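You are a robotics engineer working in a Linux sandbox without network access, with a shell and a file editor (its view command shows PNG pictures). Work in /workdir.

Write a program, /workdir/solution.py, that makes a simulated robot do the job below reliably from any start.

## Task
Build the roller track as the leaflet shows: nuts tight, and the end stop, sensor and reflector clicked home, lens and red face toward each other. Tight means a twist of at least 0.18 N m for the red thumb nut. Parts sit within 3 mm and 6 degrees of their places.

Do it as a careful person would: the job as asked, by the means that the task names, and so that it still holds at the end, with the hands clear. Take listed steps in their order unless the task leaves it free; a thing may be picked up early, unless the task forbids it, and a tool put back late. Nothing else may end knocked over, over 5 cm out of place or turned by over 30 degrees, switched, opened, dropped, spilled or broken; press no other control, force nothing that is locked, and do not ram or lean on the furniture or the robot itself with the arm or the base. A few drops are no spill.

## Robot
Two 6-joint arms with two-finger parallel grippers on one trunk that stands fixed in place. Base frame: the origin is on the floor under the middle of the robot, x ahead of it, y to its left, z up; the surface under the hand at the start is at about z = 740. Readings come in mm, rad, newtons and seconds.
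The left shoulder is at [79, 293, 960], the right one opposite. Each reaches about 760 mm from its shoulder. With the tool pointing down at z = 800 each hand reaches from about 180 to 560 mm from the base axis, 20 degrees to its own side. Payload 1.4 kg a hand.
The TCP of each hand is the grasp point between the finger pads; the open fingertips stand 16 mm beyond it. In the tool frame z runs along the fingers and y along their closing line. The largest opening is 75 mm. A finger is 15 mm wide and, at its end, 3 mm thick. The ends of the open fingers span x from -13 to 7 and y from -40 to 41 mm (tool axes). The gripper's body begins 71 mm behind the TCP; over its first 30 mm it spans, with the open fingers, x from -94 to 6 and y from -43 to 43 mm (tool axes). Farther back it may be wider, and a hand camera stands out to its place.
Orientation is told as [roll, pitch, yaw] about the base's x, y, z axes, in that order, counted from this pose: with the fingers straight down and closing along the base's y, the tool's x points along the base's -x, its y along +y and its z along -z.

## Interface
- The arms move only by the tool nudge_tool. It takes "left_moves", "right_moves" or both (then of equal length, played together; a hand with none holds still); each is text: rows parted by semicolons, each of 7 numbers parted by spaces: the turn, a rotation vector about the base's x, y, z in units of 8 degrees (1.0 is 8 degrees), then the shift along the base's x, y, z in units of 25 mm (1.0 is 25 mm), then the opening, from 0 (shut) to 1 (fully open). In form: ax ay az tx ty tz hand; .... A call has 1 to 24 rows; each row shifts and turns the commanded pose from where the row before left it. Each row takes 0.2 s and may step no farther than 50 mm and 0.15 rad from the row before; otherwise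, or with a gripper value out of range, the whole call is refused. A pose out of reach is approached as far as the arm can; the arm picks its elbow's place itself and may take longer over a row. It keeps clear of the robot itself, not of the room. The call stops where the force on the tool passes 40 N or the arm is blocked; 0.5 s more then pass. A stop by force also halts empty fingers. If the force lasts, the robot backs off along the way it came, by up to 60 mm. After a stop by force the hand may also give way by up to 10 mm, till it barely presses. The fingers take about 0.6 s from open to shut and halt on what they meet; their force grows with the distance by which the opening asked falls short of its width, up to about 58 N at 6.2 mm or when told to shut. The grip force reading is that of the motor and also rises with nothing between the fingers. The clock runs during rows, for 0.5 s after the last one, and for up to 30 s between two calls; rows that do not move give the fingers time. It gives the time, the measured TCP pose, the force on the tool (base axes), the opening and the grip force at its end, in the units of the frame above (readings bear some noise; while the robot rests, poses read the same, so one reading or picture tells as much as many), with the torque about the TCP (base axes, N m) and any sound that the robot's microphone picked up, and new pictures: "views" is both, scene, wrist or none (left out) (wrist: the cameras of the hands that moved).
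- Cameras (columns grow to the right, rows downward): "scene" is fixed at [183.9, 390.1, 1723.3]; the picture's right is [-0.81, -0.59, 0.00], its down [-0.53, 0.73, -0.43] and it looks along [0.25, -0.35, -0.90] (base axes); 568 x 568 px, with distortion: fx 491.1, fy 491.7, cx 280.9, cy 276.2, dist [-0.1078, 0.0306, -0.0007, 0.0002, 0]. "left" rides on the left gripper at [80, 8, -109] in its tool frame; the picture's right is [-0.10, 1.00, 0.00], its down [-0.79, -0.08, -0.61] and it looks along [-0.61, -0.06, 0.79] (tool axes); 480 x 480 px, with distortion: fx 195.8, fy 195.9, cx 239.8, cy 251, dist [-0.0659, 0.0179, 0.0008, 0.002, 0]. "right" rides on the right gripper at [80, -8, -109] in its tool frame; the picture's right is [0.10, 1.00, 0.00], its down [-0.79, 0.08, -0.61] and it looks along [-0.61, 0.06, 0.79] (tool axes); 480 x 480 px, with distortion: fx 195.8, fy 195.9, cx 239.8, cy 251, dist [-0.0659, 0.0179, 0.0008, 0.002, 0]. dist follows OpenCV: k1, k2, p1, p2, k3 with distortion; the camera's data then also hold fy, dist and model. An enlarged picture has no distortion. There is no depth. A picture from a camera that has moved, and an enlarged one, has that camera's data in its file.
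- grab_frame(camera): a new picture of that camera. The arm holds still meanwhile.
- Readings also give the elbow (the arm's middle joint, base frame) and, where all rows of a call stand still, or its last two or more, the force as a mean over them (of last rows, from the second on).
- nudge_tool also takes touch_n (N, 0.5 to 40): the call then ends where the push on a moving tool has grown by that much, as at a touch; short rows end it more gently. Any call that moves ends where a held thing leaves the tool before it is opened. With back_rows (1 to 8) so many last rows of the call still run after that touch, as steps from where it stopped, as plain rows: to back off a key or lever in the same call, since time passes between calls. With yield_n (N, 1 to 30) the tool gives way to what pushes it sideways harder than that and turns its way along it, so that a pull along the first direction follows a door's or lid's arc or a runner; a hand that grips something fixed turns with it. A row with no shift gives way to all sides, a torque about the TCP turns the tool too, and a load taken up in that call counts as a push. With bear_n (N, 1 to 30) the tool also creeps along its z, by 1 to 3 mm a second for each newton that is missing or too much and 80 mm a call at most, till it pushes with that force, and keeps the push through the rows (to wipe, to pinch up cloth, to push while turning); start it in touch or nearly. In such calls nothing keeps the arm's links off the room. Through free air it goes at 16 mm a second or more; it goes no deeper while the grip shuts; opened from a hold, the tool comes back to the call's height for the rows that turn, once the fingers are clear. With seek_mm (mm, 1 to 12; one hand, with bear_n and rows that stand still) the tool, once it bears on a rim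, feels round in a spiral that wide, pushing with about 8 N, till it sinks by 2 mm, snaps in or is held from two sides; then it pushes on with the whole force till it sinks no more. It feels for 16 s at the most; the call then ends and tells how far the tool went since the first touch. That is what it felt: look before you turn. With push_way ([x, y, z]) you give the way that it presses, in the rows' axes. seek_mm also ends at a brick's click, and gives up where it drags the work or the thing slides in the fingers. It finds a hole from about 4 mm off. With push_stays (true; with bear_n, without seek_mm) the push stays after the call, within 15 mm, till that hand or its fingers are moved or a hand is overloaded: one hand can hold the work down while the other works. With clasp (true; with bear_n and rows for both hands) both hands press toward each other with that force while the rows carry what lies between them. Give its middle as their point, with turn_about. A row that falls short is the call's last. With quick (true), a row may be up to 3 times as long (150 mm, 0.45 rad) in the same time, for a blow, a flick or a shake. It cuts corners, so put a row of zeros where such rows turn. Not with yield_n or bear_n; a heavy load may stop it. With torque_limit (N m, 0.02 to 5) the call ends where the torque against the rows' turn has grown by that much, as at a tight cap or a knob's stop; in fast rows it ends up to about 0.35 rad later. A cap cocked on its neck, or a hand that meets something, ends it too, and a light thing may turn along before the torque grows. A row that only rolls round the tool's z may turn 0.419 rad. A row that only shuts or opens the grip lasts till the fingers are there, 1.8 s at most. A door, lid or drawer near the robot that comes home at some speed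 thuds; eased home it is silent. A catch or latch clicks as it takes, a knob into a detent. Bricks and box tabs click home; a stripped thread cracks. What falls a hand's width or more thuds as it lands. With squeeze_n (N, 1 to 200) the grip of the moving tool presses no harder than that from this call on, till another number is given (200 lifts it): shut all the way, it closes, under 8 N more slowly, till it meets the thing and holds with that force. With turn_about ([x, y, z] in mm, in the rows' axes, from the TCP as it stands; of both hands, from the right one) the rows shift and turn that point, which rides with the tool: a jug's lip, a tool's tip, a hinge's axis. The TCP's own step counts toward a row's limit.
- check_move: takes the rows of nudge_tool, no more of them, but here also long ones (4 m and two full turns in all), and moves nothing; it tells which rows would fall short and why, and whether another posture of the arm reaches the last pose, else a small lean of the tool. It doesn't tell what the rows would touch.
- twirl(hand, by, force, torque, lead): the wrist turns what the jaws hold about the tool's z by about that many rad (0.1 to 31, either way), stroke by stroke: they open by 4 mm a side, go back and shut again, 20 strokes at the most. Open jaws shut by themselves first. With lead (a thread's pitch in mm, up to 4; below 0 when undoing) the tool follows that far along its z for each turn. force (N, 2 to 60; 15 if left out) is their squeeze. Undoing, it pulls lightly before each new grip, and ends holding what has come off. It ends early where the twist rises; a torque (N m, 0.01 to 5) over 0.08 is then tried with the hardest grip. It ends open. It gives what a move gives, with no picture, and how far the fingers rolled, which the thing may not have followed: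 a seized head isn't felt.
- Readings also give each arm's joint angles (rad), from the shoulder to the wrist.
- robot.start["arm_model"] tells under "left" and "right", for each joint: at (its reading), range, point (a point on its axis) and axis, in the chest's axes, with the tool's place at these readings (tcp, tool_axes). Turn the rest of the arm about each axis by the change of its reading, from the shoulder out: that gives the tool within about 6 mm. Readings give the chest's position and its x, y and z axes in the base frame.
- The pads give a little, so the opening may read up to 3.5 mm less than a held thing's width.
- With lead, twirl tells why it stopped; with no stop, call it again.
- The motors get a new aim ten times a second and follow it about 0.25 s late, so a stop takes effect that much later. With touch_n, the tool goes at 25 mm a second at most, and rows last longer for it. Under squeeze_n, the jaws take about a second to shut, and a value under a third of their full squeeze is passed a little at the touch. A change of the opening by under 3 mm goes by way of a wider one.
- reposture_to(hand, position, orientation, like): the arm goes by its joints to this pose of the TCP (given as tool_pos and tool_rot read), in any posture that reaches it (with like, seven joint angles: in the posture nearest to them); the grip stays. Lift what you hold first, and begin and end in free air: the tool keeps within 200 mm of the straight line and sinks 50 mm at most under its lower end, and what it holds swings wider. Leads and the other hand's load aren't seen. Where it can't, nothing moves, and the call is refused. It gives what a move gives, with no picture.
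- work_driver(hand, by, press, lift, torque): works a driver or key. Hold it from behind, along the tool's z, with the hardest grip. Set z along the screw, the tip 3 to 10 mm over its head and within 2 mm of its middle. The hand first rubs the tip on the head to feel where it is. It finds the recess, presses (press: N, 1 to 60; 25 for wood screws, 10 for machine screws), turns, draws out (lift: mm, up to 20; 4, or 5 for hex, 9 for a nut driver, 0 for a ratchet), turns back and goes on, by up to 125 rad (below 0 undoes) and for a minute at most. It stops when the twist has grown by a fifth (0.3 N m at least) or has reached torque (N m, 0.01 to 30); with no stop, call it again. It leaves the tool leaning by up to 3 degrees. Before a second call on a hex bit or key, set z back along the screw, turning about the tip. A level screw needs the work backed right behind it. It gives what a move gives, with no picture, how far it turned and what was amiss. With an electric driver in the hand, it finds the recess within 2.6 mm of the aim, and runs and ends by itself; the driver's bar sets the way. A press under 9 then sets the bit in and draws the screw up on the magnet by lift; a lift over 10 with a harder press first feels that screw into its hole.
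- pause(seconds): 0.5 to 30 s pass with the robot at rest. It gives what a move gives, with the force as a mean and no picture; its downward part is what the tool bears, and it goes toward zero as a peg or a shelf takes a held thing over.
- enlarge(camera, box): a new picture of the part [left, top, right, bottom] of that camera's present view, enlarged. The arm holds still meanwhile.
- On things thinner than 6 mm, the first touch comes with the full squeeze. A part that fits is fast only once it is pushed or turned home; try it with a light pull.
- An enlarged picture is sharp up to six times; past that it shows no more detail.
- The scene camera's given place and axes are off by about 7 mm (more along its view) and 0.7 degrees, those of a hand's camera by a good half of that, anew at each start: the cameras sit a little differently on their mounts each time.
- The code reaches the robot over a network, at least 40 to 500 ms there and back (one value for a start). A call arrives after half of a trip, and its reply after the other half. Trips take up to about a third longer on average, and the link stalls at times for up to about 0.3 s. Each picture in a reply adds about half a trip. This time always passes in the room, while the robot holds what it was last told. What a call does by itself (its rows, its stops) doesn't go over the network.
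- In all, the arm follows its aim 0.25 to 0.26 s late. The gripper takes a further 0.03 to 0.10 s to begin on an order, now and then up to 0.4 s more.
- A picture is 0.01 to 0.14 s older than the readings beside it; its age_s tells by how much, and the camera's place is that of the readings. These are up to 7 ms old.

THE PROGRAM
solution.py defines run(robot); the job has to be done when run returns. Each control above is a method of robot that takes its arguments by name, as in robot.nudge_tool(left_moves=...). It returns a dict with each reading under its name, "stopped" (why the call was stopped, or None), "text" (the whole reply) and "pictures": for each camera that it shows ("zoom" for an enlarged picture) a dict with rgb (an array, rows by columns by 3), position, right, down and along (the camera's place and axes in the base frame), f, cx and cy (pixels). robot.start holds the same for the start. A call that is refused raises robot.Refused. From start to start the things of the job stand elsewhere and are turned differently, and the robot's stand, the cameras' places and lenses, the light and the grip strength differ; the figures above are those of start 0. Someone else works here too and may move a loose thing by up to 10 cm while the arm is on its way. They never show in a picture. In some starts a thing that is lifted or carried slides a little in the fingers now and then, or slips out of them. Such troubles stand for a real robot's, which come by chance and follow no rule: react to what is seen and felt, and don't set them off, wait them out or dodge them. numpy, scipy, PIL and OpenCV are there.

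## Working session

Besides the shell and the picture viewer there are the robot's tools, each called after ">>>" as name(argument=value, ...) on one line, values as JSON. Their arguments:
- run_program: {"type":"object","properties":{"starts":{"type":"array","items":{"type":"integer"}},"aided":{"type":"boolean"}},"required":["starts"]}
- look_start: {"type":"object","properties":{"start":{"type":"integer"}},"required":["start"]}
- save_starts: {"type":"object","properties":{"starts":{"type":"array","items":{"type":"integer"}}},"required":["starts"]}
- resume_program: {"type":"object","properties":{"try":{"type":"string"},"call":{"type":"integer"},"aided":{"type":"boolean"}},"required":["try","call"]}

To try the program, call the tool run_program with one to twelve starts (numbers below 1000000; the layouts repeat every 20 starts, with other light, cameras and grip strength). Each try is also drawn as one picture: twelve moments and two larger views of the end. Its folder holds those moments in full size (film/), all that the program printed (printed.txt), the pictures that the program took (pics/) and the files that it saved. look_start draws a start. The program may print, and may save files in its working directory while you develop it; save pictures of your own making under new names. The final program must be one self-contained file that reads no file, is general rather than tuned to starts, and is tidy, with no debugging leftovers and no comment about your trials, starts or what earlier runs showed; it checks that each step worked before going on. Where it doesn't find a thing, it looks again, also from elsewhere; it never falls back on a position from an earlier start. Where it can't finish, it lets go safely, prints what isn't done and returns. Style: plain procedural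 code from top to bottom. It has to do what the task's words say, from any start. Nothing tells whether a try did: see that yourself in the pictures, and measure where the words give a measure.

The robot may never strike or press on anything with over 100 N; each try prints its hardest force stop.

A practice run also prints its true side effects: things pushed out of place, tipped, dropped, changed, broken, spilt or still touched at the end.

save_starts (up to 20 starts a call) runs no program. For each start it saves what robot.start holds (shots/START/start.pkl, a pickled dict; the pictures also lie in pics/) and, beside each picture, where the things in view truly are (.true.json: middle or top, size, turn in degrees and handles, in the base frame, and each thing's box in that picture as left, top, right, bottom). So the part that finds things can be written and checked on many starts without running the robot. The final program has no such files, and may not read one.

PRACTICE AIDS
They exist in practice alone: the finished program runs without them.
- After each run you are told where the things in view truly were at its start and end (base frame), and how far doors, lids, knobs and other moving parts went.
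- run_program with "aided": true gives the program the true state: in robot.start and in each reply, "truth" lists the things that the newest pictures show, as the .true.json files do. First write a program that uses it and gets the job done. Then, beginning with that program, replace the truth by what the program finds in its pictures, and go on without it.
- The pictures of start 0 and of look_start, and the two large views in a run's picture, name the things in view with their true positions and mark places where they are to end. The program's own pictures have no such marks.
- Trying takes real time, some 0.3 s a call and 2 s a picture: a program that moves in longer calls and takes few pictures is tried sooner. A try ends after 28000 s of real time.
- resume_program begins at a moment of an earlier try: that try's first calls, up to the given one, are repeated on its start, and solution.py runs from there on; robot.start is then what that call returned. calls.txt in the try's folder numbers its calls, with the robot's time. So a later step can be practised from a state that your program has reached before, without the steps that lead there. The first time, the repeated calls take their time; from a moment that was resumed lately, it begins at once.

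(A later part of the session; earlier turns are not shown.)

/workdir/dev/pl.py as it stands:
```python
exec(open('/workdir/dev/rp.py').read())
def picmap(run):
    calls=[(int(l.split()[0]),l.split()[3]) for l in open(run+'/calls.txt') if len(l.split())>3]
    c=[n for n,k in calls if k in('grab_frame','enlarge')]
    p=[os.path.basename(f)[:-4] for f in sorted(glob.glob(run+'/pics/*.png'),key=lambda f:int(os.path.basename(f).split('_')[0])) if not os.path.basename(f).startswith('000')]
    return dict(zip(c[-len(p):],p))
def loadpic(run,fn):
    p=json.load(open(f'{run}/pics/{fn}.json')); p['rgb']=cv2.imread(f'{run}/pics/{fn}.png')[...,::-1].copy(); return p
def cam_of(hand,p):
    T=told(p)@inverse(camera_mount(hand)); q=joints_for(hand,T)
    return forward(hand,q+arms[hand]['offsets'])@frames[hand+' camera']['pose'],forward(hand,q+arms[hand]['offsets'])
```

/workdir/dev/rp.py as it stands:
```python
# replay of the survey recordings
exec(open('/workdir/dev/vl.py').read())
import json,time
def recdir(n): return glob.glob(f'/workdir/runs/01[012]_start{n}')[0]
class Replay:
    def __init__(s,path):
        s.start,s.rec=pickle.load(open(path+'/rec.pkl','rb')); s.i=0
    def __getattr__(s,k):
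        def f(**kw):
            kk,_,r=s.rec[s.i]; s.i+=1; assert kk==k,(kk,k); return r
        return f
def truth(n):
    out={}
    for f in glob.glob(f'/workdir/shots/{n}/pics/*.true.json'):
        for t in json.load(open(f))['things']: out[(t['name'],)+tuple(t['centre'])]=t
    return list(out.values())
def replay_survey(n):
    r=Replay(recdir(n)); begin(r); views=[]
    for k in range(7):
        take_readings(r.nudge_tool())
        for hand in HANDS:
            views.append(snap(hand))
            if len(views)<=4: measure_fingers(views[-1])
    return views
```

```bash
cd /workdir && cat src/j_bring.py src/k_steps.py src/z_dev.py dev/build.py dev/s4.py
```

```text
# ---------------------------------------------------------------- bringing things within reach

STUDS = [(x, y) for x in both(STUD_X) for y in (STUD_Y, -STUD_Y)]
STUD_REACH, PLATE_FARTHEST = 510.0, 445.0
EASY = 1.6


def reach_of(hand, point):
    return np.hypot(point[0] - 60, point[1] - 300 * SIDE[hand])


def reach_to(point):
    return min(reach_of(hand, point) for hand in HANDS)


def any_final_grip(name):
    return [(0, hand, grip) for hand in HANDS for grip in final_grips(name)]


def in_the_way(name, goal):
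    """The things that a thing would meet on its way over the table to the pose goal."""
    before = room(frames[name]['model'], where(name), [name])
    return [thing for thing, distance in room(swept(name, goal), np.eye(4), [name]).items()
            if distance < min(14, before.get(thing, 1e3) - 1)]


def draw_nearer(name, endings, keep_out):
    """One step toward drawing a far thing in: a stroke, or clearing its way.  Tells whether there was any."""
    @lru_cache
    def far_enough(*way):
        return next((k for k in (20, 40, 60) if direct_plan(name, endings, shift(*(k - 8) * np.array(way)) @ where(name), EASY)), 80)

    for clearing, (hand, tool, way) in product((False, True), drag_plans(name)):
        enough = far_enough(*way)
        for length in range(enough, 19, -20):
            obstacles = in_the_way(name, shift(*length * way) @ where(name))
            obstacles += [thing for k in (0, length / 2, length + 5) for thing in hindering(shift(*k * way) @ tool, name)]
            if not obstacles and (clearing or length >= min(enough, 40)):
                drag(hand, name, tool, way, length)
                return True
            if clearing and movable(obstacles):
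                move_on(obstacles[0], any_final_grip(obstacles[0]), [swept(name, shift(*200 * way) @ where(name)), *keep_out])
                return True
    return False


def move_on(name, endings, keep_out=()):
    """Brings a thing a step nearer to where one of the endings can take it up, and out of the spaces keep_out."""
    beginnings = holds(name, [where(name)], GRIPS[kind_of(name)], 'taken', 20, 2)
    far = not beginnings or (beginnings[0][0] > EASY + 0.5 and kind_of(name) != 'rail')
    if far and kind_of(name) in ('strip', 'nut', 'rail') and len(keep_out) < 3 and draw_nearer(name, endings, keep_out):
        return
    plan = beginnings and (best_spot(name, beginnings, endings, keep_out) or best_spot(name, beginnings, any_final_grip(name), keep_out))
    if plan:
        hand, grip, spot = plan
        take_up(hand, name, grip)
        set_down(hand, spot)
        return
    near = {thing: distance for thing, distance in room(frames[name]['model'], where(name), [name]).items() if movable([thing])}
    if not near or len(keep_out) > 2 or min(near.values()) > 45:
        raise Trouble(f'there is no way to fetch the {name}')
    neighbour = min(near, key=near.get)
    move_on(neighbour, any_final_grip(neighbour), [swept(name, where(name), 30), *keep_out])


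def fetch(name, places, lift):
    """Takes a thing up so that it can go to one of its places on the plate; returns the hand."""
    for hand in HANDS:
        if arms[hand]['holds'] == name:
            return hand
    for _ in range(12):
        endings = holds(name, [where('plate') @ place for place in places], final_grips(name), 'held', lift, 30)
        if not endings:
            raise Trouble(f'the place of the {name} is out of reach')
        plan = direct_plan(name, endings, where(name), EASY)
        if not plan and kind_of(name) == 'strip' and draw_nearer(name, endings, ()):
            continue
        plan = plan or direct_plan(name, endings, where(name))
        if plan:
            take_up(plan[0], name, plan[1])
            return plan[0]
        move_on(name, endings)
    raise Trouble(f'the {name} does not come within reach')


def plate_goal():
    """The first place on the plate's way toward the robot where the hands reach all of it."""
    for pull in range(0, 260, 5):
        goal = shift(-pull, 0, 0) @ where('plate')
        if goal[0, 3] < PLATE_FARTHEST and max(reach_to(apply(goal, (*stud, 0))) for stud in STUDS) < STUD_REACH:
            break
    return goal


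def stud_grip(hand, poses):
    """The tool's pose in the plate's frame that best holds a near stud with the plate at these poses."""
    options = [make_grip((-SIDE[hand] * STUD_X, -STUD_Y, 48), 90, pitch, 6, 6) for pitch in range(0, 50, 5)]
    return options[np.minimum(hold_costs(hand, poses, options, 'taken'), 9).sum(0).argmin()]['taken']


def draw_plate(goal):
    """Draws the plate over the table by its two near studs."""
    start = where('plate')
    way = unit((goal - start)[:3, 3] * (1, 1, 0))
    grips = {hand: stud_grip(hand, [start]) for hand in HANDS}
    for height in (70, 35, 0):
        follow({hand: route(hand, shift(0, 0, height) @ where('plate') @ grips[hand]) for hand in HANDS}, 36 if height > 50 else 12, 26)
        if not all([look(hand, 'plate') for hand in HANDS]):
            find_again('right', 'plate')
            raise Trouble('the plate had moved')
    set_fingers({hand: 0 for hand in HANDS}, squeeze_n=200)
    forces = {hand: 8.0 for hand in HANDS}
    for _ in range(12):
        now = where('plate')
        left = gap(goal, now) * (1, 1, 0, 0, 0, 1)
        note('plate', left, forces)
        if left[:3] @ way < 8:
            break
        aim = nudged(now, left * min(1, 40 / np.linalg.norm(left[:2])))
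        held = {hand: relative(hand, 'plate') for hand in HANDS}
        goals = {hand: aim @ stud_grip(hand, [now, aim, shift(*70 * way) @ aim]) for hand in HANDS}
        follow({hand: line(hand, where(hand), goals[hand]) for hand in HANDS}, 6,
               pushes={hand: push_for(hand, forces[hand] * way) for hand in HANDS})
        forces = {hand: np.clip(forces[hand] + 0.12 * (goals[hand] - where(hand))[:3, 3] @ way, 3, 22) for hand in HANDS}
        moved = np.mean([apply(where(hand), (0, 0, 6)) - apply(now @ held[hand], (0, 0, 6)) for hand in HANDS], axis=0)
        lay('plate', shift(*moved[:2]) @ frames['plate']['pose'])
        for hand in HANDS:
            look(hand, 'plate')
    relax(HANDS)
    set_fingers({hand: 26 for hand in HANDS})
    relax(HANDS)
    follow({hand: line(hand, where(hand), raised(hand, where(hand), 70)) for hand in HANDS}, 12)
    lay('plate', frames['plate']['pose'])
    doubt('plate', (0, 0, 0.4, 0, 0.004, 0))
    for hand in HANDS:
        look(hand, 'plate')


def bring_plate():
    goal = plate_goal()
    for _ in range(12):
        obstacles = [name for name in in_the_way('plate', goal) if name in LOOSE]
        if not obstacles:
            break
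        move_on(obstacles[0], any_final_grip(obstacles[0]), [swept('plate', goal)])
    if np.linalg.norm(gap(goal, where('plate'))[:2]) > 12:
        draw_plate(goal)
    if np.linalg.norm(gap(plate_goal(), where('plate'))[:2]) > 15:
        raise Trouble('the plate is still too far away')


# ---------------------------------------------------------------- the leaflet's steps

HOLES, PINS, FOOT = [(x, 0, 0) for x in both(STUD_X)], [(x, 0, 0) for x in both(STUD_Y)], [(0, 0, 0)]
RAIL_TOP = PLATE_TOP + RAIL_HEIGHT
STRIP_TOP = RAIL_TOP + STRIP_HEIGHT
POST_DEPTH = SOCKET_TOP - PLATE_TOP

# For each kind: the points of it that have to meet their places, the height at which they go in, and how well to aim.
ENTRIES = {'rail': (HOLES, STUD_TOP - PLATE_TOP, 1.2), 'strip': (HOLES, STUD_TOP - RAIL_TOP, 1.2),
           'steel': (PINS, 15.5, 1.3), 'orange': (PINS, 15.5, 1.3), 'nut': (FOOT, STUD_TOP - STRIP_TOP, 1.0),
           'stop': ([(x, 0, 0) for x in both(25)], POST_DEPTH, 1.0), 'sensor': (FOOT, POST_DEPTH, 1.0), 'reflector': (FOOT, POST_DEPTH, 1.0)}

NUT_GRIP = make_grip((0, 0, 9.5), 0, 15, 10, 25.4)['held']
NUT_SQUEEZE, NUT_OPENING = 52, 42
FREE_RUN, LONGEST_RUN = 5.3 * 360, 10 * 360
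TIGHT = 0.36    # N m as read: the asked twist and the most that the joints' friction adds


def height_of(name, place):
    """How high the highest of a thing's meeting points is above its place."""
    return misses(name, place, ENTRIES[kind_of(name)][0])[:, 2].max()


def rub(hand, tool, radius):
    """Rubs the held thing lightly on a rim, in a spiral round the tool pose, so that it sinks in where it fits."""
    spiral = [rot_z(180 * r)[:3, 0] * r for r in np.arange(1, radius, 1 / 6)]
    follow({hand: [joints_for(hand, shift(*step) @ tool) for step in spiral]}, 2.5, pushes={hand: np.zeros(6)})


def enter(hand, place):
    """Lowers the held thing until it has gone into its place."""
    name = arms[hand]['holds']
    points, entry, tolerance = ENTRIES[kind_of(name)]
    for _ in range(3):
        line_up(hand, place, points, entry + 4, tolerance)
        for radius in (0, 5, 8):
            if radius:
                rub(hand, tool_for(hand, where('plate') @ place, entry - 4), radius)
                note('rubbed', name, misses(name, place, points), radius)
            slide(hand, tool_for(hand, where('plate') @ place, entry - 6), 3, force=-2 * UP)
            inspect(hand)
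            note('pressed', name, misses(name, place, points), radius)
            if height_of(name, place) < entry - 3.5:
                return
        slide(hand, shift(0, 0, entry + 6 - height_of(name, place)) @ where(hand), 6)
    raise Trouble(f'the {name} does not go in')


def push_home(hand, place):
    name = arms[hand]['holds']
    if height_of(name, place) > 20:
        slide(hand, tool_for(hand, where('plate') @ place, 8), 6, force=-1 * UP)
    for force in (3, 6, 9):
        slide(hand, tool_for(hand, where('plate') @ place), 4, force=-force * UP)
        inspect(hand)
        note('home', name, force, misses(name, place, ENTRIES[kind_of(name)][0]))
        if height_of(name, place) < 3.5:
            return
    raise Trouble(f'the {name} does not go home')


def click_home(hand, place):
    name = arms[hand]['holds']
    for force in (6, 10, 15, 20, 26):
        slide(hand, tool_for(hand, where('plate') @ place), 4, force=-force * UP, point=where(name)[:3, 3])
        inspect(hand)
        note('home', name, force, misses(name, place, ENTRIES[kind_of(name)][0]), arms[hand]['force'], session['clicked'])
        if session['clicked']:
            return
    raise Trouble(f'the {name} does not click')


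def turning_range(hand, name):
    """The longest run of headings, clockwise, through which a hand can turn a nut."""
    inward = toward_shoulder(hand, where(name))
    headings = np.degrees(np.arctan2(-inward[1], -inward[0])) + np.arange(125, -126, -2.5)
    easy = strain(hand, shift(*where(name)[:3, 3]) @ np.array([rot_z(heading) for heading in headings]) @ NUT_GRIP) < 2.9
    runs = np.split(headings, np.nonzero(np.diff(easy))[0] + 1)[int(not easy[0])::2]
    return max(runs, key=len, default=headings[:0])


def tighten(name, place):
    """Turns a nut down stroke by stroke until the twist stays high; the grip slips before the thread could strip."""
    def seat(heading):
        return shift(*(where('plate') @ place)[:3, 3] + max(0, height_of(name, place)) * UP) @ rot_z(heading) @ NUT_GRIP

    def turn(start, end, pushes=None):
        headings = np.linspace(start, end, int(abs(end - start) / 8) + 2)[1:]
        follow({hand: [joints_for(hand, seat(heading)) for heading in headings]}, pushes=pushes, rate=0.36)

    hand = max(HANDS, key=lambda hand: (len(turning_range(hand, name)), -reach_of(hand, where(name)[:3, 3])))
    headings = turning_range(hand, name)
    if len(headings) < 20:
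        raise Trouble(f'the {name} is out of reach')
    first, last, firm = headings[0], headings[-1], 0
    note('tighten', name, hand, first, last)
    travel(hand, raised(hand, seat(first), 22), NUT_OPENING)
    while firm < 2:
        doubt(name, (0, 0, 0.5, 0, 0, 0))
        if look(hand, *landmarks(), name) is False or session['turned'][name] > LONGEST_RUN:
            raise Trouble(f'the {name} does not run down the stud')
        if np.linalg.norm(gap(seat(first), where(hand))[:3]) > 8:
            slide(hand, seat(first), 8)
        settle(hand, seat(first), [(0, 0, 10)], 2.2, upright=1, tries=2)
        set_fingers({hand: 0}, squeeze_n=NUT_SQUEEZE)
        if abs(arms[hand]['width'] - 24.5) > 2.5:
            raise Trouble(f'the fingers missed the {name}')
        heading = first
        while heading > last + 5 and firm < 2 and np.linalg.norm(gap(seat(heading), where(hand))[:2]) < 5:
            step = min(heading - last, 12 if firm else max(28, FREE_RUN - session['turned'][name]))
            turn(heading, heading - step, {hand: push_for(hand, -UP * (session['turned'][name] < 360))})
            heading -= step
            session['turned'][name] += step
            firm = firm + 1 if arms[hand]['twist'] > TIGHT else 0
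            note('turned', name, session['turned'][name], arms[hand]['twist'], height_of(name, place), arms[hand]['width'], gap(where(hand), seat(heading)))
        if firm:
            relax([hand])
        set_fingers({hand: NUT_OPENING})
        if firm < 2:
            turn(heading, first)
    slide(hand, raised(hand, where(hand), 40), 10)
    doubt(name, (0, 0, 1, 0, 0, 0))
    look(hand, *landmarks(), name)
    note('TIGHT', name, misses(name, place, FOOT))
    if height_of(name, place) > 2.5:
        raise Trouble(f'the {name} sticks before it is down')


def confirm(hand, name, place):
    """Looks with both hands, if need be from higher up, whether a thing has stayed in its place."""
    for height in (0, 30):
        if height:
            slide(hand, raised(hand, where(hand), height))
        put(name, 'plate', place, (1, 1.5, 0.7, 0.005, 0.005, 0.005))
        seen = look_across(hand, name) or look(hand, *landmarks(), name)
        note('FITTED', name, seen, misses(name, place, ENTRIES[kind_of(name)][0]))
        if seen and np.abs(misses(name, place, ENTRIES[kind_of(name)][0])).max() < 3.5:
            return
    if seen is False:
        find_again(hand, name)
    if seen is not None:
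        raise Trouble(f'the {name} has not stayed in its place')


def fit_part(name, places):
    """Fetches a part and fits it in one of its places, which are all as good as each other; returns that place."""
    kind = kind_of(name)
    points, entry, _ = ENTRIES[kind]
    hand = fetch(name, places, entry + 10)
    place = min(places, key=lambda place: strain(hand, tool_for(hand, where('plate') @ place)))
    travel(hand, raised(hand, tool_for(hand, where('plate') @ place, entry), 22))
    doubt('plate', (0.2, 0.2, 0, 0, 0, 0.001))
    look_at_held(hand, *landmarks())
    post_lookout(hand, shift(0, 0, entry) @ where('plate') @ place, points)
    checkpoint(name + ' held')
    session['clicked'] = False
    enter(hand, place)
    if kind != 'nut':
        (click_home if kind in ('stop', 'sensor', 'reflector') else push_home)(hand, place)
    let_go(hand, 'plate')
    confirm(hand, name, shift(0, 0, 6 * (kind == 'nut')) @ place)
    return place


def leaflet():
    """The parts in the leaflet's order: each one's kind and its places in the plate's frame."""
    def places(x, y, z, turns):
        return [shift(x, y, z) @ rot_z(turn) for turn in turns]

    steps = [('rail', places(0, y, PLATE_TOP, (0, 180))) for y in (STUD_Y, -STUD_Y)]
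    steps += [('steel', places(NOTCHES[k], 0, 39.5, both(90))) for k in (5, 3, 2, 1, 0)]
    steps += [('orange', places(NOTCHES[k], 0, 39.5, both(90))) for k in (6, 4)]
    steps += [('strip', places(0, y, RAIL_TOP, (0, 180))) for y in (STUD_Y, -STUD_Y)]
    steps += [('nut', places(x, y, STRIP_TOP, range(0, 360, 15))) for x, y in STUDS]
    return steps + [('stop', places(SLOT_X, 0, PLATE_TOP, both(90))), ('sensor', places(SOCKET_X, -SOCKET_Y, PLATE_TOP, [90])),
                    ('reflector', places(SOCKET_X, SOCKET_Y, PLATE_TOP, [-90]))]


def next_part(kind, place):
    """The part of a kind to take next: one that a hand holds, or else one that is near at hand and near its place."""
    def effort(name):
        point = where(name)[:3, 3]
        return -1 if frames[name]['parent'] in HANDS else reach_to(point) + 0.5 * np.linalg.norm(point - (where('plate') @ place)[:3, 3])

    return min((name for name in things(kind) if name not in session['fitted']), key=effort)


def recover():
    """Brings the hands into free air after a trouble, and finds what has slipped out of them."""
    for hand in HANDS:
        name = arms[hand]['holds']
        lost = name and has_slipped_out(hand)
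        if where(hand)[2, 3] < TABLE + TRAVEL_HEIGHT:
            relax([hand])
            if not name and arms[hand]['opening'] < arms[hand]['width'] - 3:
                set_fingers({hand: arms[hand]['width'] + 12})
            slide(hand, raised(hand, where(hand), 30), 8)
        if lost:
            carry(hand, None)
            lay(name, shift(*where(name)[:2, 3]) @ rot_z(yaw_of(where(name))))
            find_again(hand, name)
        elif name:
            doubt(name, 2 * SLIDING)


def persist(step, *arguments):
    """Does a step, and does it again after a trouble."""
    for attempt in range(6):
        try:
            if attempt:
                recover()
            return step(*arguments)
        except Trouble as trouble:
            note('TROUBLE', trouble)
            if attempt == 5:
                raise


def do_step(name, places):
    place = persist(fit_part, name, places)
    if kind_of(name) == 'nut':
        session['turned'][name] = 0
        checkpoint(name + ' on')
        persist(tighten, name, place)
    session['fitted'][name] = place
    put(name, 'plate', place, SEATED)
    checkpoint(name + ' fitted')


def clear_hands():
    """Sets down whatever the hands still hold, and takes them out of the way."""
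    recover()
    for hand in HANDS:
        name = arms[hand]['holds']
        plan = name and best_spot(name, [(0, hand, arms[hand]['grip'])], any_final_grip(name))
        if plan:
            set_down(hand, plan[2])
    for hand in HANDS:
        stand_aside(hand)


import pickle, time, traceback, os
np.set_printoptions(precision=2, suppress=True, linewidth=200)
DEV = {'calls': 0, 'log': [], 'time': 0, 'pics': 0, 'last': None, 'out': None, 'rec': [], 'moved': 0, 'fits': [], 'usual': set()}
def say(*a):
    line = f"{DEV['calls']:4d} {DEV['time']:6.1f} " + ' '.join(str(x) for x in a)
    if DEV['out']: DEV['out'].write(line + '\n'); DEV['out'].flush()
def dev_overlay(view, name, fit):
    if DEV['last'] is None or DEV['last'][0] is not view:
        dev_flush()
        DEV['last'] = [view, cv2.resize(view['rgb'].astype(np.uint8)[..., ::-1], (720, 720), interpolation=cv2.INTER_CUBIC), DEV['pics']]
        DEV['pics'] += 1
    im, k = DEV['last'][1], 720 / view['size'][0]
    if name in frames and frames[name]['model']:
        pts = edge_samples(view, frames[name]['model'], fit['pose'], surroundings(view, name), 6)[0]
        for x, y in np.round((project(view, apply(fit['pose'], pts)) + .5) * k - .5).astype(int):
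            if 0 <= x < 720 and 0 <= y < 720: im[y:y + 2, x:x + 2] = (0, 255, 0) if fit['share'] >= 0.6 and fit['support'] >= 0.3 else (255, 0, 255)
    return DEV['last'][2]
def dev_flush():
    if DEV['last'] is not None:
        os.makedirs('ov', exist_ok=True); cv2.imwrite(f"ov/{DEV['last'][2]:04d}.jpg", DEV['last'][1], [cv2.IMWRITE_JPEG_QUALITY, 85])
def note(kind, *a):
    if not DEV['out'] or kind == 'map': return
    if kind == 'fit':
        view, name, fit = a
        if 'fitted' in session:
            say('  fit', name, 'ov%d' % dev_overlay(view, name, fit), 'share %.2f sup %.2f n %d surprise %.1f slack %d' % (fit['share'], fit['support'], fit['count'], fit['surprise'], fit['slack']))
    elif kind == 'arrive':
        hand, before, goal, pushes = a; arm = arms[hand]
        DEV['log'].append((DEV['calls'], hand, before, goal, true_joints(hand), arm['aim'].copy(), arm['read'].copy(), arm['way'].copy(), bool(pushes)))
        say('  arrive', hand[0], 'push' if pushes else 'free', 'move', np.round(gap(forward(hand, goal), forward(hand, before))[:3]), 'off', gap(where(hand), forward(hand, goal))[:3], 'dq', np.round(1000 * (true_joints(hand) - goal)).astype(int), 'F', arm['force'])
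    elif kind == 'held': say(kind, a[0], a[1][:3, 3], np.round(Rotation.from_matrix(a[1][:3, :3]).as_euler('xyz', degrees=True), 1))
    elif kind == 'candidate': say(kind, a[0], '%.2f' % a[1], a[2][:2, 3], np.array(a[3]))
    else: say(kind, *[np.round(x, 2).tolist() if isinstance(x, np.ndarray) else x for x in a])
def checkpoint(label):
    if DEV['out']:
        say('CHECKPOINT', label, 'resume at', DEV['moved']); os.makedirs('ck', exist_ok=True)
        slim = {k: {**f, 'model': (f['model'] if k == 'table' else bool(f['model']))} for k, f in frames.items()}
        pickle.dump((slim, arms, {k: v for k, v in session.items() if k != 'robot'}, DEV['moved']), open(f"ck/{DEV['moved']}.pkl", 'wb'))
def dev_load(robot):
    import glob
    q = np.r_[read_joints(robot.start, 'left'), read_joints(robot.start, 'right')]
    def far(path):
        a = pickle.load(open(path, 'rb'))[1]
        return np.abs(np.r_[a['left']['read'], a['right']['read']] - q).max()
    path = min(sorted(glob.glob('/workdir/runs/*/ck/*.pkl'), reverse=True), key=lambda p: round(far(p), 5))
    f, a, s, calls = pickle.load(open(path, 'rb'))
    frames.clear(); frames.update({k: {**v, 'model': v['model'] if k == 'table' else MODELS[kind_of(k)] if v['model'] else None} for k, v in f.items()})
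    arms.update(a); session.update({'turned': {}, 'lenses': {}, **s}); DEV['calls'] = DEV['moved'] = calls; DEV['path'] = path
    say('LOADED', path, far(path))
class Counted:
    def __init__(s, robot): s.robot, s.start, s.Refused = robot, robot.start, robot.Refused
    def __getattr__(s, k):
        def f(**kw):
            r = getattr(s.robot, k)(**kw); DEV['calls'] += 1; DEV['time'] = r.get('time_s', DEV['time'])
            if 'time_s' in r and 'left_tool_pos' in r: DEV['moved'] = DEV['calls']
            DEV['rec'].append((DEV['calls'], k, kw, {a: b for a, b in r.items() if a != 'pictures'}))
            extra = [l for l in r['text'].split('\n') if l.strip() and not l.startswith(('left_', 'right_', 'chest', 'time_s')) and 'joints allow a turn' not in l]
            if k not in ('grab_frame', 'enlarge') and (k != 'nudge_tool' or set(kw) - {'left_moves', 'right_moves', 'quick', 'squeeze_n'} or not set(extra) <= DEV['usual']):
                say('CALL', k, {a: b if 'moves' not in a else b.count(';') + 1 for a, b in kw.items()}, '->', r['stopped'], '|', ' / '.join(extra)[:600], [x for x in r if not x.startswith(('left_', 'right_', 'chest')) and 'joints allow' not in x and x not in ('time_s', 'text', 'stopped', 'pictures')])
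            return r
        return f
_fit_model = fit_model
def fit_model(view, model, guess, spread, others):
    fit = _fit_model(view, model, guess, spread, others)
    if DEV['out'] and DEV['calls'] > 21:
        key = lambda m: next((k for k, v in MODELS.items() if v is m), m)
        DEV['fits'].append((DEV['calls'], view['hand'], session['casts'][view['hand']], key(model), guess, spread.astype(np.float32), [(key(m), T.astype(np.float32)) for m, T in others], {k: v for k, v in fit.items() if k != 'information'}))
    return fit
def dev_run(robot, main, resume=None):
    DEV['out'] = open('log.txt', 'w'); t = time.time()
    robot = Counted(robot)
    try:
        if resume:
            dev_load(robot); session['robot'] = robot
        main(robot)
    except Exception:
        say(traceback.format_exc()); print(traceback.format_exc()[-150:])
    dev_flush(); pickle.dump(DEV['log'], open('arrive.pkl', 'wb')); pickle.dump(DEV['rec'], open('rec.pkl', 'wb')); pickle.dump(DEV['fits'], open('fits.pkl', 'wb')); print('real %.0f s' % (time.time() - t))
def build(skip=()):
    failed=[]
    _next=next_part
    for k,(kind, places) in enumerate(leaflet()):
        if kind in skip or any(np.allclose(p[:3,3],places[0][:3,3],atol=1) for p in session['fitted'].values()): continue
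        name=next_part(kind, places[0]); t=DEV['time']
        try:
            do_step(name, places); say('STEP', name, 'took %.0f' % (DEV['time']-t))
        except Trouble as e:
            say('GIVEUP', name, e); failed.append(name)
            if kind=='rail' or DEV['time']>2600: break
            try: persist(clear_hands)
            except Trouble: break
            if kind=='strip': skip=skip+('nut',)
            if kind=='nut': skip=skip+('nut',)
    persist(clear_hands)
    say('END failed', failed); print('failed', failed)
def build(skip=()):
    failed=[]
    _next=next_part
    for k,(kind, places) in enumerate(leaflet()):
        if kind in skip or any(np.allclose(p[:3,3],places[0][:3,3],atol=1) for p in session['fitted'].values()): continue
        name=next_part(kind, places[0]); t=DEV['time']
        try:
            do_step(name, places); say('STEP', name, 'took %.0f' % (DEV['time']-t))
        except Trouble as e:
            say('GIVEUP', name, e); failed.append(name)
            if kind=='rail' or DEV['time']>2600: break
            try: persist(clear_hands)
            except Trouble: break
            if kind=='strip': skip=skip+('nut',)
            if kind=='nut': skip=skip+('nut',)
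    persist(clear_hands)
    say('END failed', failed); print('failed', failed)
def main(robot):
    begin(robot); find_everything()
    checkpoint('surveyed')
    persist(bring_plate)
    checkpoint('plate')
    build()
def run(robot): dev_run(robot, main)
```

```bash
cd /workdir; cat dev/t63.py dev/t44.py; cat mk.sh lg.sh; ls runs | tail -30; df -h /workdir | tail -1
```

```text
# dry run with lookouts
__name__='x'
exec(open('/workdir/dev/t44.py').read())
def setq(hand,T): arms[hand]['read']=joints_for(hand,T)-arms[hand]['offsets']; arms[hand]['wobble']=np.zeros(6)
def follow(paths,*a,**k): pass
def look(*a): pass
def note(kind,*a):
    if kind=='lookout':
        e=a[2]; MSG.append('| %s az %.0f dip %.0f r %.0f at %s'%(a[0][0],np.degrees(np.arctan2(e[1],e[0])),np.degrees(np.arcsin(e[2]/np.linalg.norm(e))),np.linalg.norm(e),a[1].round()))
for n in map(int,sys.argv[1:]):
    load(n); MSG.clear()
    try: bring_plate()
    except Trouble as e: setpose('plate',plate_goal())
    print('L',n,'plate',where('plate')[:2,3].round())
    for kind,places in leaflet():
        name=next_part(kind,places[0]); points,entry,_=ENTRIES[kind]
        try:
            hand=fetch(name,places,entry+10); grip=arms[hand]['grip']; MSG.clear()
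            frames[name].update(parent=hand,pose=inverse(grip['held']))
            place=min(places,key=lambda p:strain(hand,where('plate')@p@grip['held'])); MSG.append(name+' -> '+desc(hand,grip,where('plate')@place))
            setq(hand,raised(hand,tool_for(hand,where('plate')@place,entry),22)); setq(other(hand),rest_pose(other(hand)))
            e=where(hand+' camera')[:3,3]-(where('plate')@place)[:3,3]-(entry+22)*UP; MSG.append('own az %.0f dip %.0f'%(np.degrees(np.arctan2(e[1],e[0])),np.degrees(np.arcsin(e[2]/np.linalg.norm(e)))))
            t=time.time(); post_lookout(hand,shift(0,0,entry)@where('plate')@place,points); MSG.append('%.1fs'%(time.time()-t)); arms[hand]['holds']=None
        except Trouble as e: MSG.append('!!!'+str(e)); place=places[0]
        frames[name].update(parent='plate',pose=place); session['fitted'][name]=place
        print('    ',' '.join(MSG))
# offline dry run of the whole plan on the surveyed layouts
exec(open('/workdir/dev/rp.py').read())
def load(n):
    f,a,s=pickle.load(open(f'/workdir/tmp/state{n}.pkl','rb')); frames.clear(); frames.update(f); arms.update(a); session.update(s)
    session.update(fitted={},faced=set(),clicked=False)
    for arm in arms.values(): arm['weight']=0
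    for k in things(): frames[k]['model']=MODELS[kind_of(k)]
def setpose(name,T): frames[name].update(parent='table',pose=inverse(where('table'))@T)
MSG=[]
def desc(hand,grip,T,how='held'):
    G=T@grip[how]; return f"{hand[0]}{grip['pitch']}{'t' if grip['width']==25.8 else ''}/{strain(hand,G):.1f}"
def take_up(hand,name,grip): MSG.append(f"{name}:"+desc(hand,grip,where(name),'taken')+('' if np.allclose(grip['taken'],grip['held']) else 'LEAN%.0f'%np.degrees(np.linalg.norm(gap(grip['taken'],grip['held'])[3:])))); arms[hand].update(holds=name,grip=grip)
def set_down(hand,pose):
    name=arms[hand]['holds']; arms[hand]['holds']=None; MSG.append('park(%.0f,%.0f,%.0f)%s;'%(*pose[:2,3],pose[2,3]-where('table')[2,3],desc(hand,arms[hand]['grip'],pose))); setpose(name,pose)
def drag(hand,name,tool,way,length):
    MSG.append('%s:drag%d@%.0f/%.1f;'%(name,length,np.degrees(np.arccos(-tool[2,2])),strain(hand,tool))); setpose(name,shift(*length*way)@where(name))
def draw_plate(goal): setpose('plate',goal)
if __name__=='__main__':
  for n in map(int,sys.argv[1:]):
    load(n); t=time.time(); MSG.clear()
    try: bring_plate()
    except Trouble as e: MSG.append('!!!'+str(e)); setpose('plate',plate_goal())
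    print('L',n,'plate',where('plate')[:2,3].round(),*[m for m in MSG if '!' in m or 'drag' in m],len(MSG)); worst=0
    for kind,places in leaflet():
        MSG.clear(); name=next_part(kind,places[0])
        try:
            hand=fetch(name,places,ENTRIES[kind][1]+10); grip=arms[hand]['grip']; arms[hand]['holds']=None
            place=min(places,key=lambda p:strain(hand,where('plate')@p@grip['held'])); MSG.append('-> '+desc(hand,grip,where('plate')@place))
            if not holdable(name,where('plate')@place,grip,'held'): MSG.append('!!!COLLIDES')
        except Trouble as e: MSG.append('!!!'+str(e)); place=places[0]
        frames[name].update(parent='plate',pose=place); session['fitted'][name]=place
        if kind=='nut' and max(len(turning_range(h,name)) for h in HANDS)<80: MSG.append('!range%d'%(2.5*max(len(turning_range(h,name)) for h in HANDS)))
        m=' '.join(MSG)
        if len(MSG)>5 or '!' in m or re.search(r'/(2.[3-9]|3\.)',m) or len(sys.argv)==2: print('    ',m)
    print('     %.0f s'%(time.time()-t),flush=True)
#!/bin/bash
cd /workdir && cat src/[a-z]_*.py dev/$1.py > solution.py && python -c "import ast;ast.parse(open('solution.py').read())" && python dev/undef.py solution.py
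#!/bin/bash
# lg.sh RUN [from] [to]
awk -v a=${2:-0} -v b=${3:-99999} '!($1+0>0) || ($1>=a && $1<=b)' /workdir/runs/$1*/log.txt | grep -v -e 'stops so far' -e '  arrive' -e '  fit' -e candidate -e ' held .* \[' -e '^  *[~^]' | sed "s/np.float64//g; s/, 'final.*}/}/; s/'//g" | cut -c1-${W:-200}
015_start5
015_start8
016_start2
017_start2
018_start2
019_start3
020_start5
021_start3
022_start3
023_start3
024_start3
025_start3
026_start3
027_start3
028_start3
029_start0
029_start11
029_start16
029_start3
029_start5
029_start7
030_start3
031_start20
031_start21
031_start22
031_start23
031_start30
031_start31
031_start36
031_start38
/dev/vda        252G  5.1G   77G   7% /
```

```bash
cd /workdir && cat dev/t66.py; python dev/t66.py 029 2>&1 | cut -c1-220 | tail -30; python dev/t66.py 031 2>&1 | cut -c1-220 | tail -40; cat dev/ph.py dev/rp.py
```

```text
import re,glob,sys,numpy as np
np.set_printoptions(precision=1,suppress=True,linewidth=200)
for run in sorted(glob.glob('/workdir/runs/029_*')+glob.glob('/workdir/runs/031_*')+glob.glob('/workdir/runs/03[2-9]_*')):
    if len(sys.argv)>1 and sys.argv[1] not in run: continue
    last=None; n=0; out=[]; k=0
    for l in open(run+'/log.txt'):
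        if ' width ' in l: last=None; k=0; n+=1
        if 'slipped out' in l or 'left the tool' in l and 'TROUBLE' in l: out.append('%s OUT(grip %d)'%(l.split()[0],n))
        m=re.match(r'\s*(\d+)\s+\S+ held (.*?) \[(.*?)\] \[(.*?)\]',l)
        if m:
            p=np.array(m[3].split(),float); a=np.array(m[4].split(),float); k+=1
            if last is not None and k==2:
                d=p-last[0]; da=(a-last[1]+180)%360-180
                if np.abs(d).max()>1.5 or np.abs(da).max()>1.5: out.append('%s %s %s %s'%(m[1],m[2],d,da))
            last=p,a
    print(run[-12:],n,'grips:',' | '.join(out))
s/029_start0 21 grips: 102 OUT(grip 2) | 103 OUT(grip 2)
/029_start11 3 grips: 
/029_start16 14 grips: 
s/029_start3 16 grips: 
s/029_start5 17 grips: 813 OUT(grip 14) | 824 OUT(grip 14) | 836 OUT(grip 14) | 1073 OUT(grip 16) | 1085 OUT(grip 16)
s/029_start7 3 grips: 
/031_start20 22 grips: 92 OUT(grip 2) | 93 OUT(grip 2) | 865 nut 4 [ 1.8 -0.  -0.4] [ 2.5  4.9 -1.7]
/031_start21 26 grips: 580 OUT(grip 16) | 1087 reflector [-4.   0.1 -0.7] [ 0.1 -5.   0.1]
/031_start22 20 grips: 83 rail 1 [-19.2  -0.4   8.6] [0.9 0.4 1.2] | 128 rail 2 [2.7 0.  4. ] [2.2 0.2 0.4] | 505 nut 4 [2.2 0.  4.7] [ 2.8 -5.7 -1.9]
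/031_start23 25 grips: 558 strip 2 [ 0.9 -0.   0.5] [0.6 1.7 0.1] | 1093 sensor [-0.5  0.5 11.7] [-0.4 -5.3  0. ]
/031_start30 18 grips: 
/031_start31 20 grips: 
/031_start36 23 grips: 
/031_start38 1 grips: 60 OUT(grip 1)
# replay of a phase of a recorded run, from a checkpoint
exec(open('/workdir/dev/pl.py').read())
class Feeder:
    def __init__(s,run):
        s.run='/workdir/runs/'+run; s.rec={c:(k,kw,r) for c,k,kw,r in pickle.load(open(s.run+'/rec.pkl','rb'))}; s.map=picmap(s.run); s.call=0
        s.off=min(s.rec)-1 if False else 0
    def grab_frame(s,camera): return {'pictures':{camera:loadpic(s.run,s.map[s.call])}}
    def enlarge(s,camera,box): return {'pictures':{'zoom':loadpic(s.run,s.map[s.call+1])}}
    def events(s,a,b):
        for c in range(a,b+1):
            if c not in s.rec: continue
            k,kw,r=s.rec[c]; s.call=c
            if k=='nudge_tool': take_readings(r)
            yield c,k,kw,r
def load_ck(run,n):
    f,a,s,calls=pickle.load(open(f'/workdir/runs/{run}/ck/{n}.pkl','rb'))
    frames.clear(); frames.update({k:{**v,'model':v['model'] if k=='table' else MODELS[kind_of(k)] if v['model'] else None} for k,v in f.items()})
    arms.update(a); session.update({'turned':{},**s}); session['robot']=Feeder(run); return session['robot']
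def eul(T): return np.round(Rotation.from_matrix(T[:3,:3]).as_euler('xyz',degrees=True),2)
def draw(view,items,k=2,path=None):
    im=cv2.resize(view['rgb'].astype(np.uint8)[...,::-1],None,fx=k,fy=k,interpolation=cv2.INTER_CUBIC)
    for model,T,others,col in items:
        pts=edge_samples(view,model,T,others,3)[0]
        for x,y in np.round((project(view,apply(T,pts))+.5)*k-.5).astype(int):
            if 0<=x<im.shape[1] and 0<=y<im.shape[0]: im[y:y+2,x:x+2]=col
    if path: cv2.imwrite(path,im)
    return im
# replay of the survey recordings
exec(open('/workdir/dev/vl.py').read())
import json,time
def recdir(n): return glob.glob(f'/workdir/runs/01[012]_start{n}')[0]
class Replay:
        s.start,s.rec=pickle.load(open(path+'/rec.pkl','rb')); s.i=0
    def __getattr__(s,k):
        def f(**kw):
            kk,_,r=s.rec[s.i]; s.i+=1; assert kk==k,(kk,k); return r
        return f
def truth(n):
    out={}
    for f in glob.glob(f'/workdir/shots/{n}/pics/*.true.json'):
        for t in json.load(open(f))['things']: out[(t['name'],)+tuple(t['centre'])]=t
    return list(out.values())
def replay_survey(n):
    r=Replay(recdir(n)); begin(r); views=[]
    for k in range(7):
        take_readings(r.nudge_tool())
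        for hand in HANDS:
            views.append(snap(hand))
            if len(views)<=4: measure_fingers(views[-1])
    return views
```

```bash
cd /workdir && grep -h -e 'slipped' -e 'facing' runs/0{2,3}*/log.txt | cut -c1-250 | head -40; grep -l 'slipped' runs/*/log.txt
```

```text
 102  169.0 TROUBLE the rail 2 has slipped out
  26   46.0 facing sensor {0: 0.94, 30: 0.76, 60: 0.69, 90: 0.91, 120: 0.78, 150: 0.98, 180: 0.97, 210: 0.97, 240: 0.7, 270: 0.89, 300: 0.78, 330: 0.94}
  26   42.1 facing sensor {0: 0.94, 30: 0.77, 60: 0.66, 90: 0.87, 120: 0.66, 150: 0.85, 180: 0.88, 210: 0.77, 240: 0.68, 270: 0.75, 300: 0.63, 330: 0.94}
  30   46.7 facing sensor {0: 0.97, 30: 0.98, 60: 0.68, 90: 0.89, 120: 0.67, 150: 0.9, 180: 0.89, 210: 0.81, 240: 0.71, 270: 0.76, 300: 0.64, 330: 0.97}
  92  138.2 TROUBLE the rail 2 has slipped out
1015 1673.0 facing sensor {0: 0.81, 30: 0.75, 60: 1.0, 90: 0.97, 120: 0.82, 150: 0.73, 180: 0.9, 210: 0.85, 240: 0.87, 270: 1.07, 300: 1.07, 330: 0.72}
1049 1726.6 facing reflector {0: 0.87, 30: 0.88, 60: 0.46, 90: 0.4, 120: 0.51, 150: 0.66, 180: 0.73, 210: 0.71, 240: 0.35, 270: 0.35, 300: 0.36, 330: 0.87}
  25   45.6 facing sensor {0: 1.01, 30: 1.0, 60: 0.69, 90: 0.79, 120: 0.73, 150: 0.99, 180: 1.0, 210: 0.79, 240: 0.71, 270: 0.8, 300: 0.82, 330: 1.01}
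  28   54.8 facing sensor {0: 0.93, 30: 0.94, 60: 0.75, 90: 0.72, 120: 0.64, 150: 0.86, 180: 0.86, 210: 0.86, 240: 0.73, 270: 0.75, 300: 0.69, 330: 0.95}
1076 1609.1 facing reflector {0: 1.04, 30: 1.04, 60: 0.81, 90: 0.59, 120: 0.59, 150: 0.6, 180: 0.6, 210: 0.61, 240: 0.6, 270: 0.59, 300: 0.6, 330: 1.04}
  25   44.4 facing sensor {0: 1.03, 30: 1.03, 60: 0.77, 90: 0.94, 120: 0.74, 150: 0.98, 180: 0.98, 210: 0.98, 240: 0.76, 270: 0.8, 300: 0.71, 330: 1.04}
1027 2071.3 facing reflector {0: 1.09, 30: 1.09, 60: 0.7, 90: 0.64, 120: 0.58, 150: 0.61, 180: 0.65, 210: 0.62, 240: 0.62, 270: 0.64, 300: 0.73, 330: 1.09}
1058 1720.8 facing sensor {0: 1.09, 30: 1.11, 60: 1.08, 90: 1.09, 120: 1.09, 150: 1.01, 180: 1.05, 210: 1.06, 240: 1.11, 270: 1.11, 300: 1.09, 330: 1.09}
1279 2011.0 facing reflector {0: 1.04, 30: 1.04, 60: 0.74, 90: 0.6, 120: 0.51, 150: 0.6, 180: 0.6, 210: 0.61, 240: 0.6, 270: 0.6, 300: 0.55, 330: 1.04}
  25   43.0 facing sensor {0: 0.9, 30: 0.9, 60: 0.66, 90: 0.9, 120: 0.8, 150: 0.98, 180: 0.98, 210: 0.98, 240: 0.68, 270: 0.79, 300: 0.78, 330: 0.92}
 860 1155.5 facing reflector {0: 1.03, 30: 1.03, 60: 0.71, 90: 0.58, 120: 0.5, 150: 0.59, 180: 0.59, 210: 0.59, 240: 0.5, 270: 0.59, 300: 0.68, 330: 1.03}
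 495  718.6 facing sensor {0: 1.13, 30: 1.13, 60: 0.99, 90: 1.05, 120: 1.04, 150: 1.11, 180: 1.11, 210: 1.11, 240: 0.99, 270: 1.02, 300: 0.98, 330: 1.12}
1106 1743.6 facing reflector {0: 1.07, 30: 1.06, 60: 0.73, 90: 0.59, 120: 0.59, 150: 0.62, 180: 0.62, 210: 0.62, 240: 0.62, 270: 0.59, 300: 0.6, 330: 1.06}
runs/029_start0/log.txt
runs/031_start20/log.txt
```

```bash
cd /workdir && W=260 ./lg.sh 029_start0 85 115; echo; W=260 ./lg.sh 031_start20 78 112; echo; W=260 ./lg.sh 031_start21 568 600; echo; W=260 ./lg.sh 031_start38 45 75; echo;  W=260 ./lg.sh 029_start5 806 826
```

```text
  96  157.0 miss rail 2 [-5.86, -0.35, 0.25, 0.01, -0.01, 0.01]
  97  158.4 width rail 2 24.8
  99  160.7 park rail 2 [550.0, 260.0, 739.65] 90.0
 101  169.0 CALL nudge_tool {left_moves: 6} -> None | heard: thud [heard]
 102  169.0 TROUBLE the rail 2 has slipped out
 103  170.6 TROUBLE the arm did not get there: stopped in row 1 (left hand): the held thing left the tool; the commanded pose is now the measured one
 108  176.6 take left rail 2 {pitch: 10, width: 16, opening: 28, loose: 28} [555.12, 258.5, 740.13] 0.09
  File "solution.py", line 2212, in dev_run
    main(robot)
  File "solution.py", line 2221, in main
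    build()
  File "solution.py", line 2129, in build
    persist(fit_part, name, places)
  File "solution.py", line 2119, in persist
    return step(*arguments)
  File "solution.py", line 2068, in fit_part
    confirm(hand, name, place, rise)
  File "solution.py", line 2050, in confirm
    raise Trouble(fthe {name} has not stayed in its place)
<run_path>.Trouble: the nut 1 has not stayed in its place


  79  116.0 FITTED rail 1 True [[0.05, -0.41, -0.09], [0.05, -0.24, -0.01]]
  79  116.0 CHECKPOINT rail 1 fitted resume at 78
  79  116.0 STEP rail 1 took 50
  79  116.0 take left rail 2 {pitch: 40, width: 25.8, opening: 28.400000000000002, loose: 28.400000000000002} [687.49, 213.84, 739.86] 0.12
  89  134.8 miss rail 2 [-0.54, -0.58, -0.55, 0.0, -0.0, -0.0]
  90  136.1 width rail 2 24.8
  92  138.2 TROUBLE the rail 2 has slipped out
  93  139.4 TROUBLE the arm did not get there: stopped in row 1 (left hand): the held thing left the tool; the commanded pose is now the measured one
  96  143.5 CALL reposture_to {hand: left, position: [701.2186968713718, 241.40907492214131, 879.9600888970881], like: [0.10031611208060955, 1.0372199695845077, 0.0, 0.8443568072489052, 0.44337631605612493, 1.600665325511908, -0.021690829452570462], orientatio
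  99  146.4 take left rail 2 {pitch: 40, width: 25.8, opening: 28.400000000000002, loose: 28.400000000000002} [679.36, 220.87, 740.17] 0.03
 108  160.6 miss rail 2 [0.41, -0.97, 0.29, 0.0, 0.0, 0.0]
 109  161.9 width rail 2 24.8
 111  164.0 park rail 2 [550.0, 260.0, 740.17] 90.0

 569  811.4 FITTED orange 2 True [[-1.04, -0.49, -0.06], [0.71, -0.48, -0.19]]
 569  811.4 CHECKPOINT orange 2 fitted resume at 567
 569  811.4 STEP orange 2 took 44
 569  811.4 take right strip 1 {pitch: 40, width: 16, opening: 28, loose: 28} [561.52, -362.33, 741.15] 0.38
 578  831.4 miss strip 1 [0.76, -0.46, 0.32, -0.0, 0.0, 0.0]
 579  832.6 width strip 1 15.0
 580  834.7 TROUBLE the arm did not get there: stopped in row 7 (right hand): the held thing left the tool; the commanded pose is now the measured one
 586  841.1 take right strip 1 {pitch: 30, width: 16, opening: 28, loose: 28} [564.28, -364.12, 741.17] 0.3
 594  851.7 miss strip 1 [-0.16, 1.09, 0.26, -0.01, 0.0, 0.0]
 595  852.9 width strip 1 15.0
 600  865.0 lookout left [377.33, 202.89, 883.49] [-193.45, 193.45, 184.53]

  56   76.8 miss rail 1 [1.65, 0.4, 1.32, 0.0, 0.0, 0.0]
  57   78.0 width rail 1 24.7
  59   80.0 park rail 1 [570.0, 380.0, 740.5] 119.99999999999999
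  60   82.3 TROUBLE the arm did not get there: stopped in row 8 (left hand): the held thing left the tool; the commanded pose is now the measured one
  63   85.3 CALL reposture_to {hand: left, position: [577.9709010200058, 368.9147303838116, 975.948734763655], like: [-0.12449479340775033, 0.9470412395239328, 0.0, 0.45884356450430247, 1.3222101233583214, 1.5727541529981934, -0.08504685907752056], orientation

 810 1091.9 turned nut 3 2282.0 0.41 0.7736833189986783 24.4 [2.3, 0.67, 1.63, 0.0, -0.02, 0.04]
 811 1093.1 turned nut 3 2294.0 0.19 0.7736833189986783 24.2 [1.95, -0.29, 1.61, -0.0, -0.01, 0.03]
 812 1095.0 turned nut 3 2329.0 0.21 0.7736833189986783 23.9 [7.39, -1.37, 1.72, -0.01, -0.03, 0.04]
 813 1096.8 TROUBLE the arm did not get there: stopped in row 4 (left hand): the held thing left the tool; the commanded pose is now the measured one
 815 1099.8 tighten nut 3 left 88.19361769041711 -136.8063823095829
 821 1110.9 turned nut 3 2364.0 0.43 0.4993159897013584 24.4 [2.41, 1.15, 1.02, 0.0, -0.01, 0.04]
 822 1112.0 turned nut 3 2376.0 0.21 0.4993159897013584 24.2 [1.64, -0.15, 1.07, -0.0, -0.01, 0.02]
 823 1113.4 turned nut 3 2411.0 0.3 0.4993159897013584 23.9 [7.21, -1.11, 1.25, -0.01, -0.04, 0.04]
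 824 1115.3 TROUBLE the arm did not get there: stopped in row 4 (left hand): the held thing left the tool; the commanded pose is now the measured one
 826 1118.3 tighten nut 3 left 88.19156616274158 -136.80843383725843
  File "solution.py", line 2212, in dev_run
    main(robot)
  File "solution.py", line 2221, in main
    build()
  File "solution.py", line 2129, in build
    persist(fit_part, name, places)
  File "solution.py", line 2119, in persist
    return step(*arguments)
  File "solution.py", line 2065, in fit_part
    (click_home if kind in (stop, sensor, reflector) else push_home)(hand, place)
  File "solution.py", line 1978, in click_home
    raise Trouble(fthe {name} does not click)
<run_path>.Trouble: the stop does not click
```

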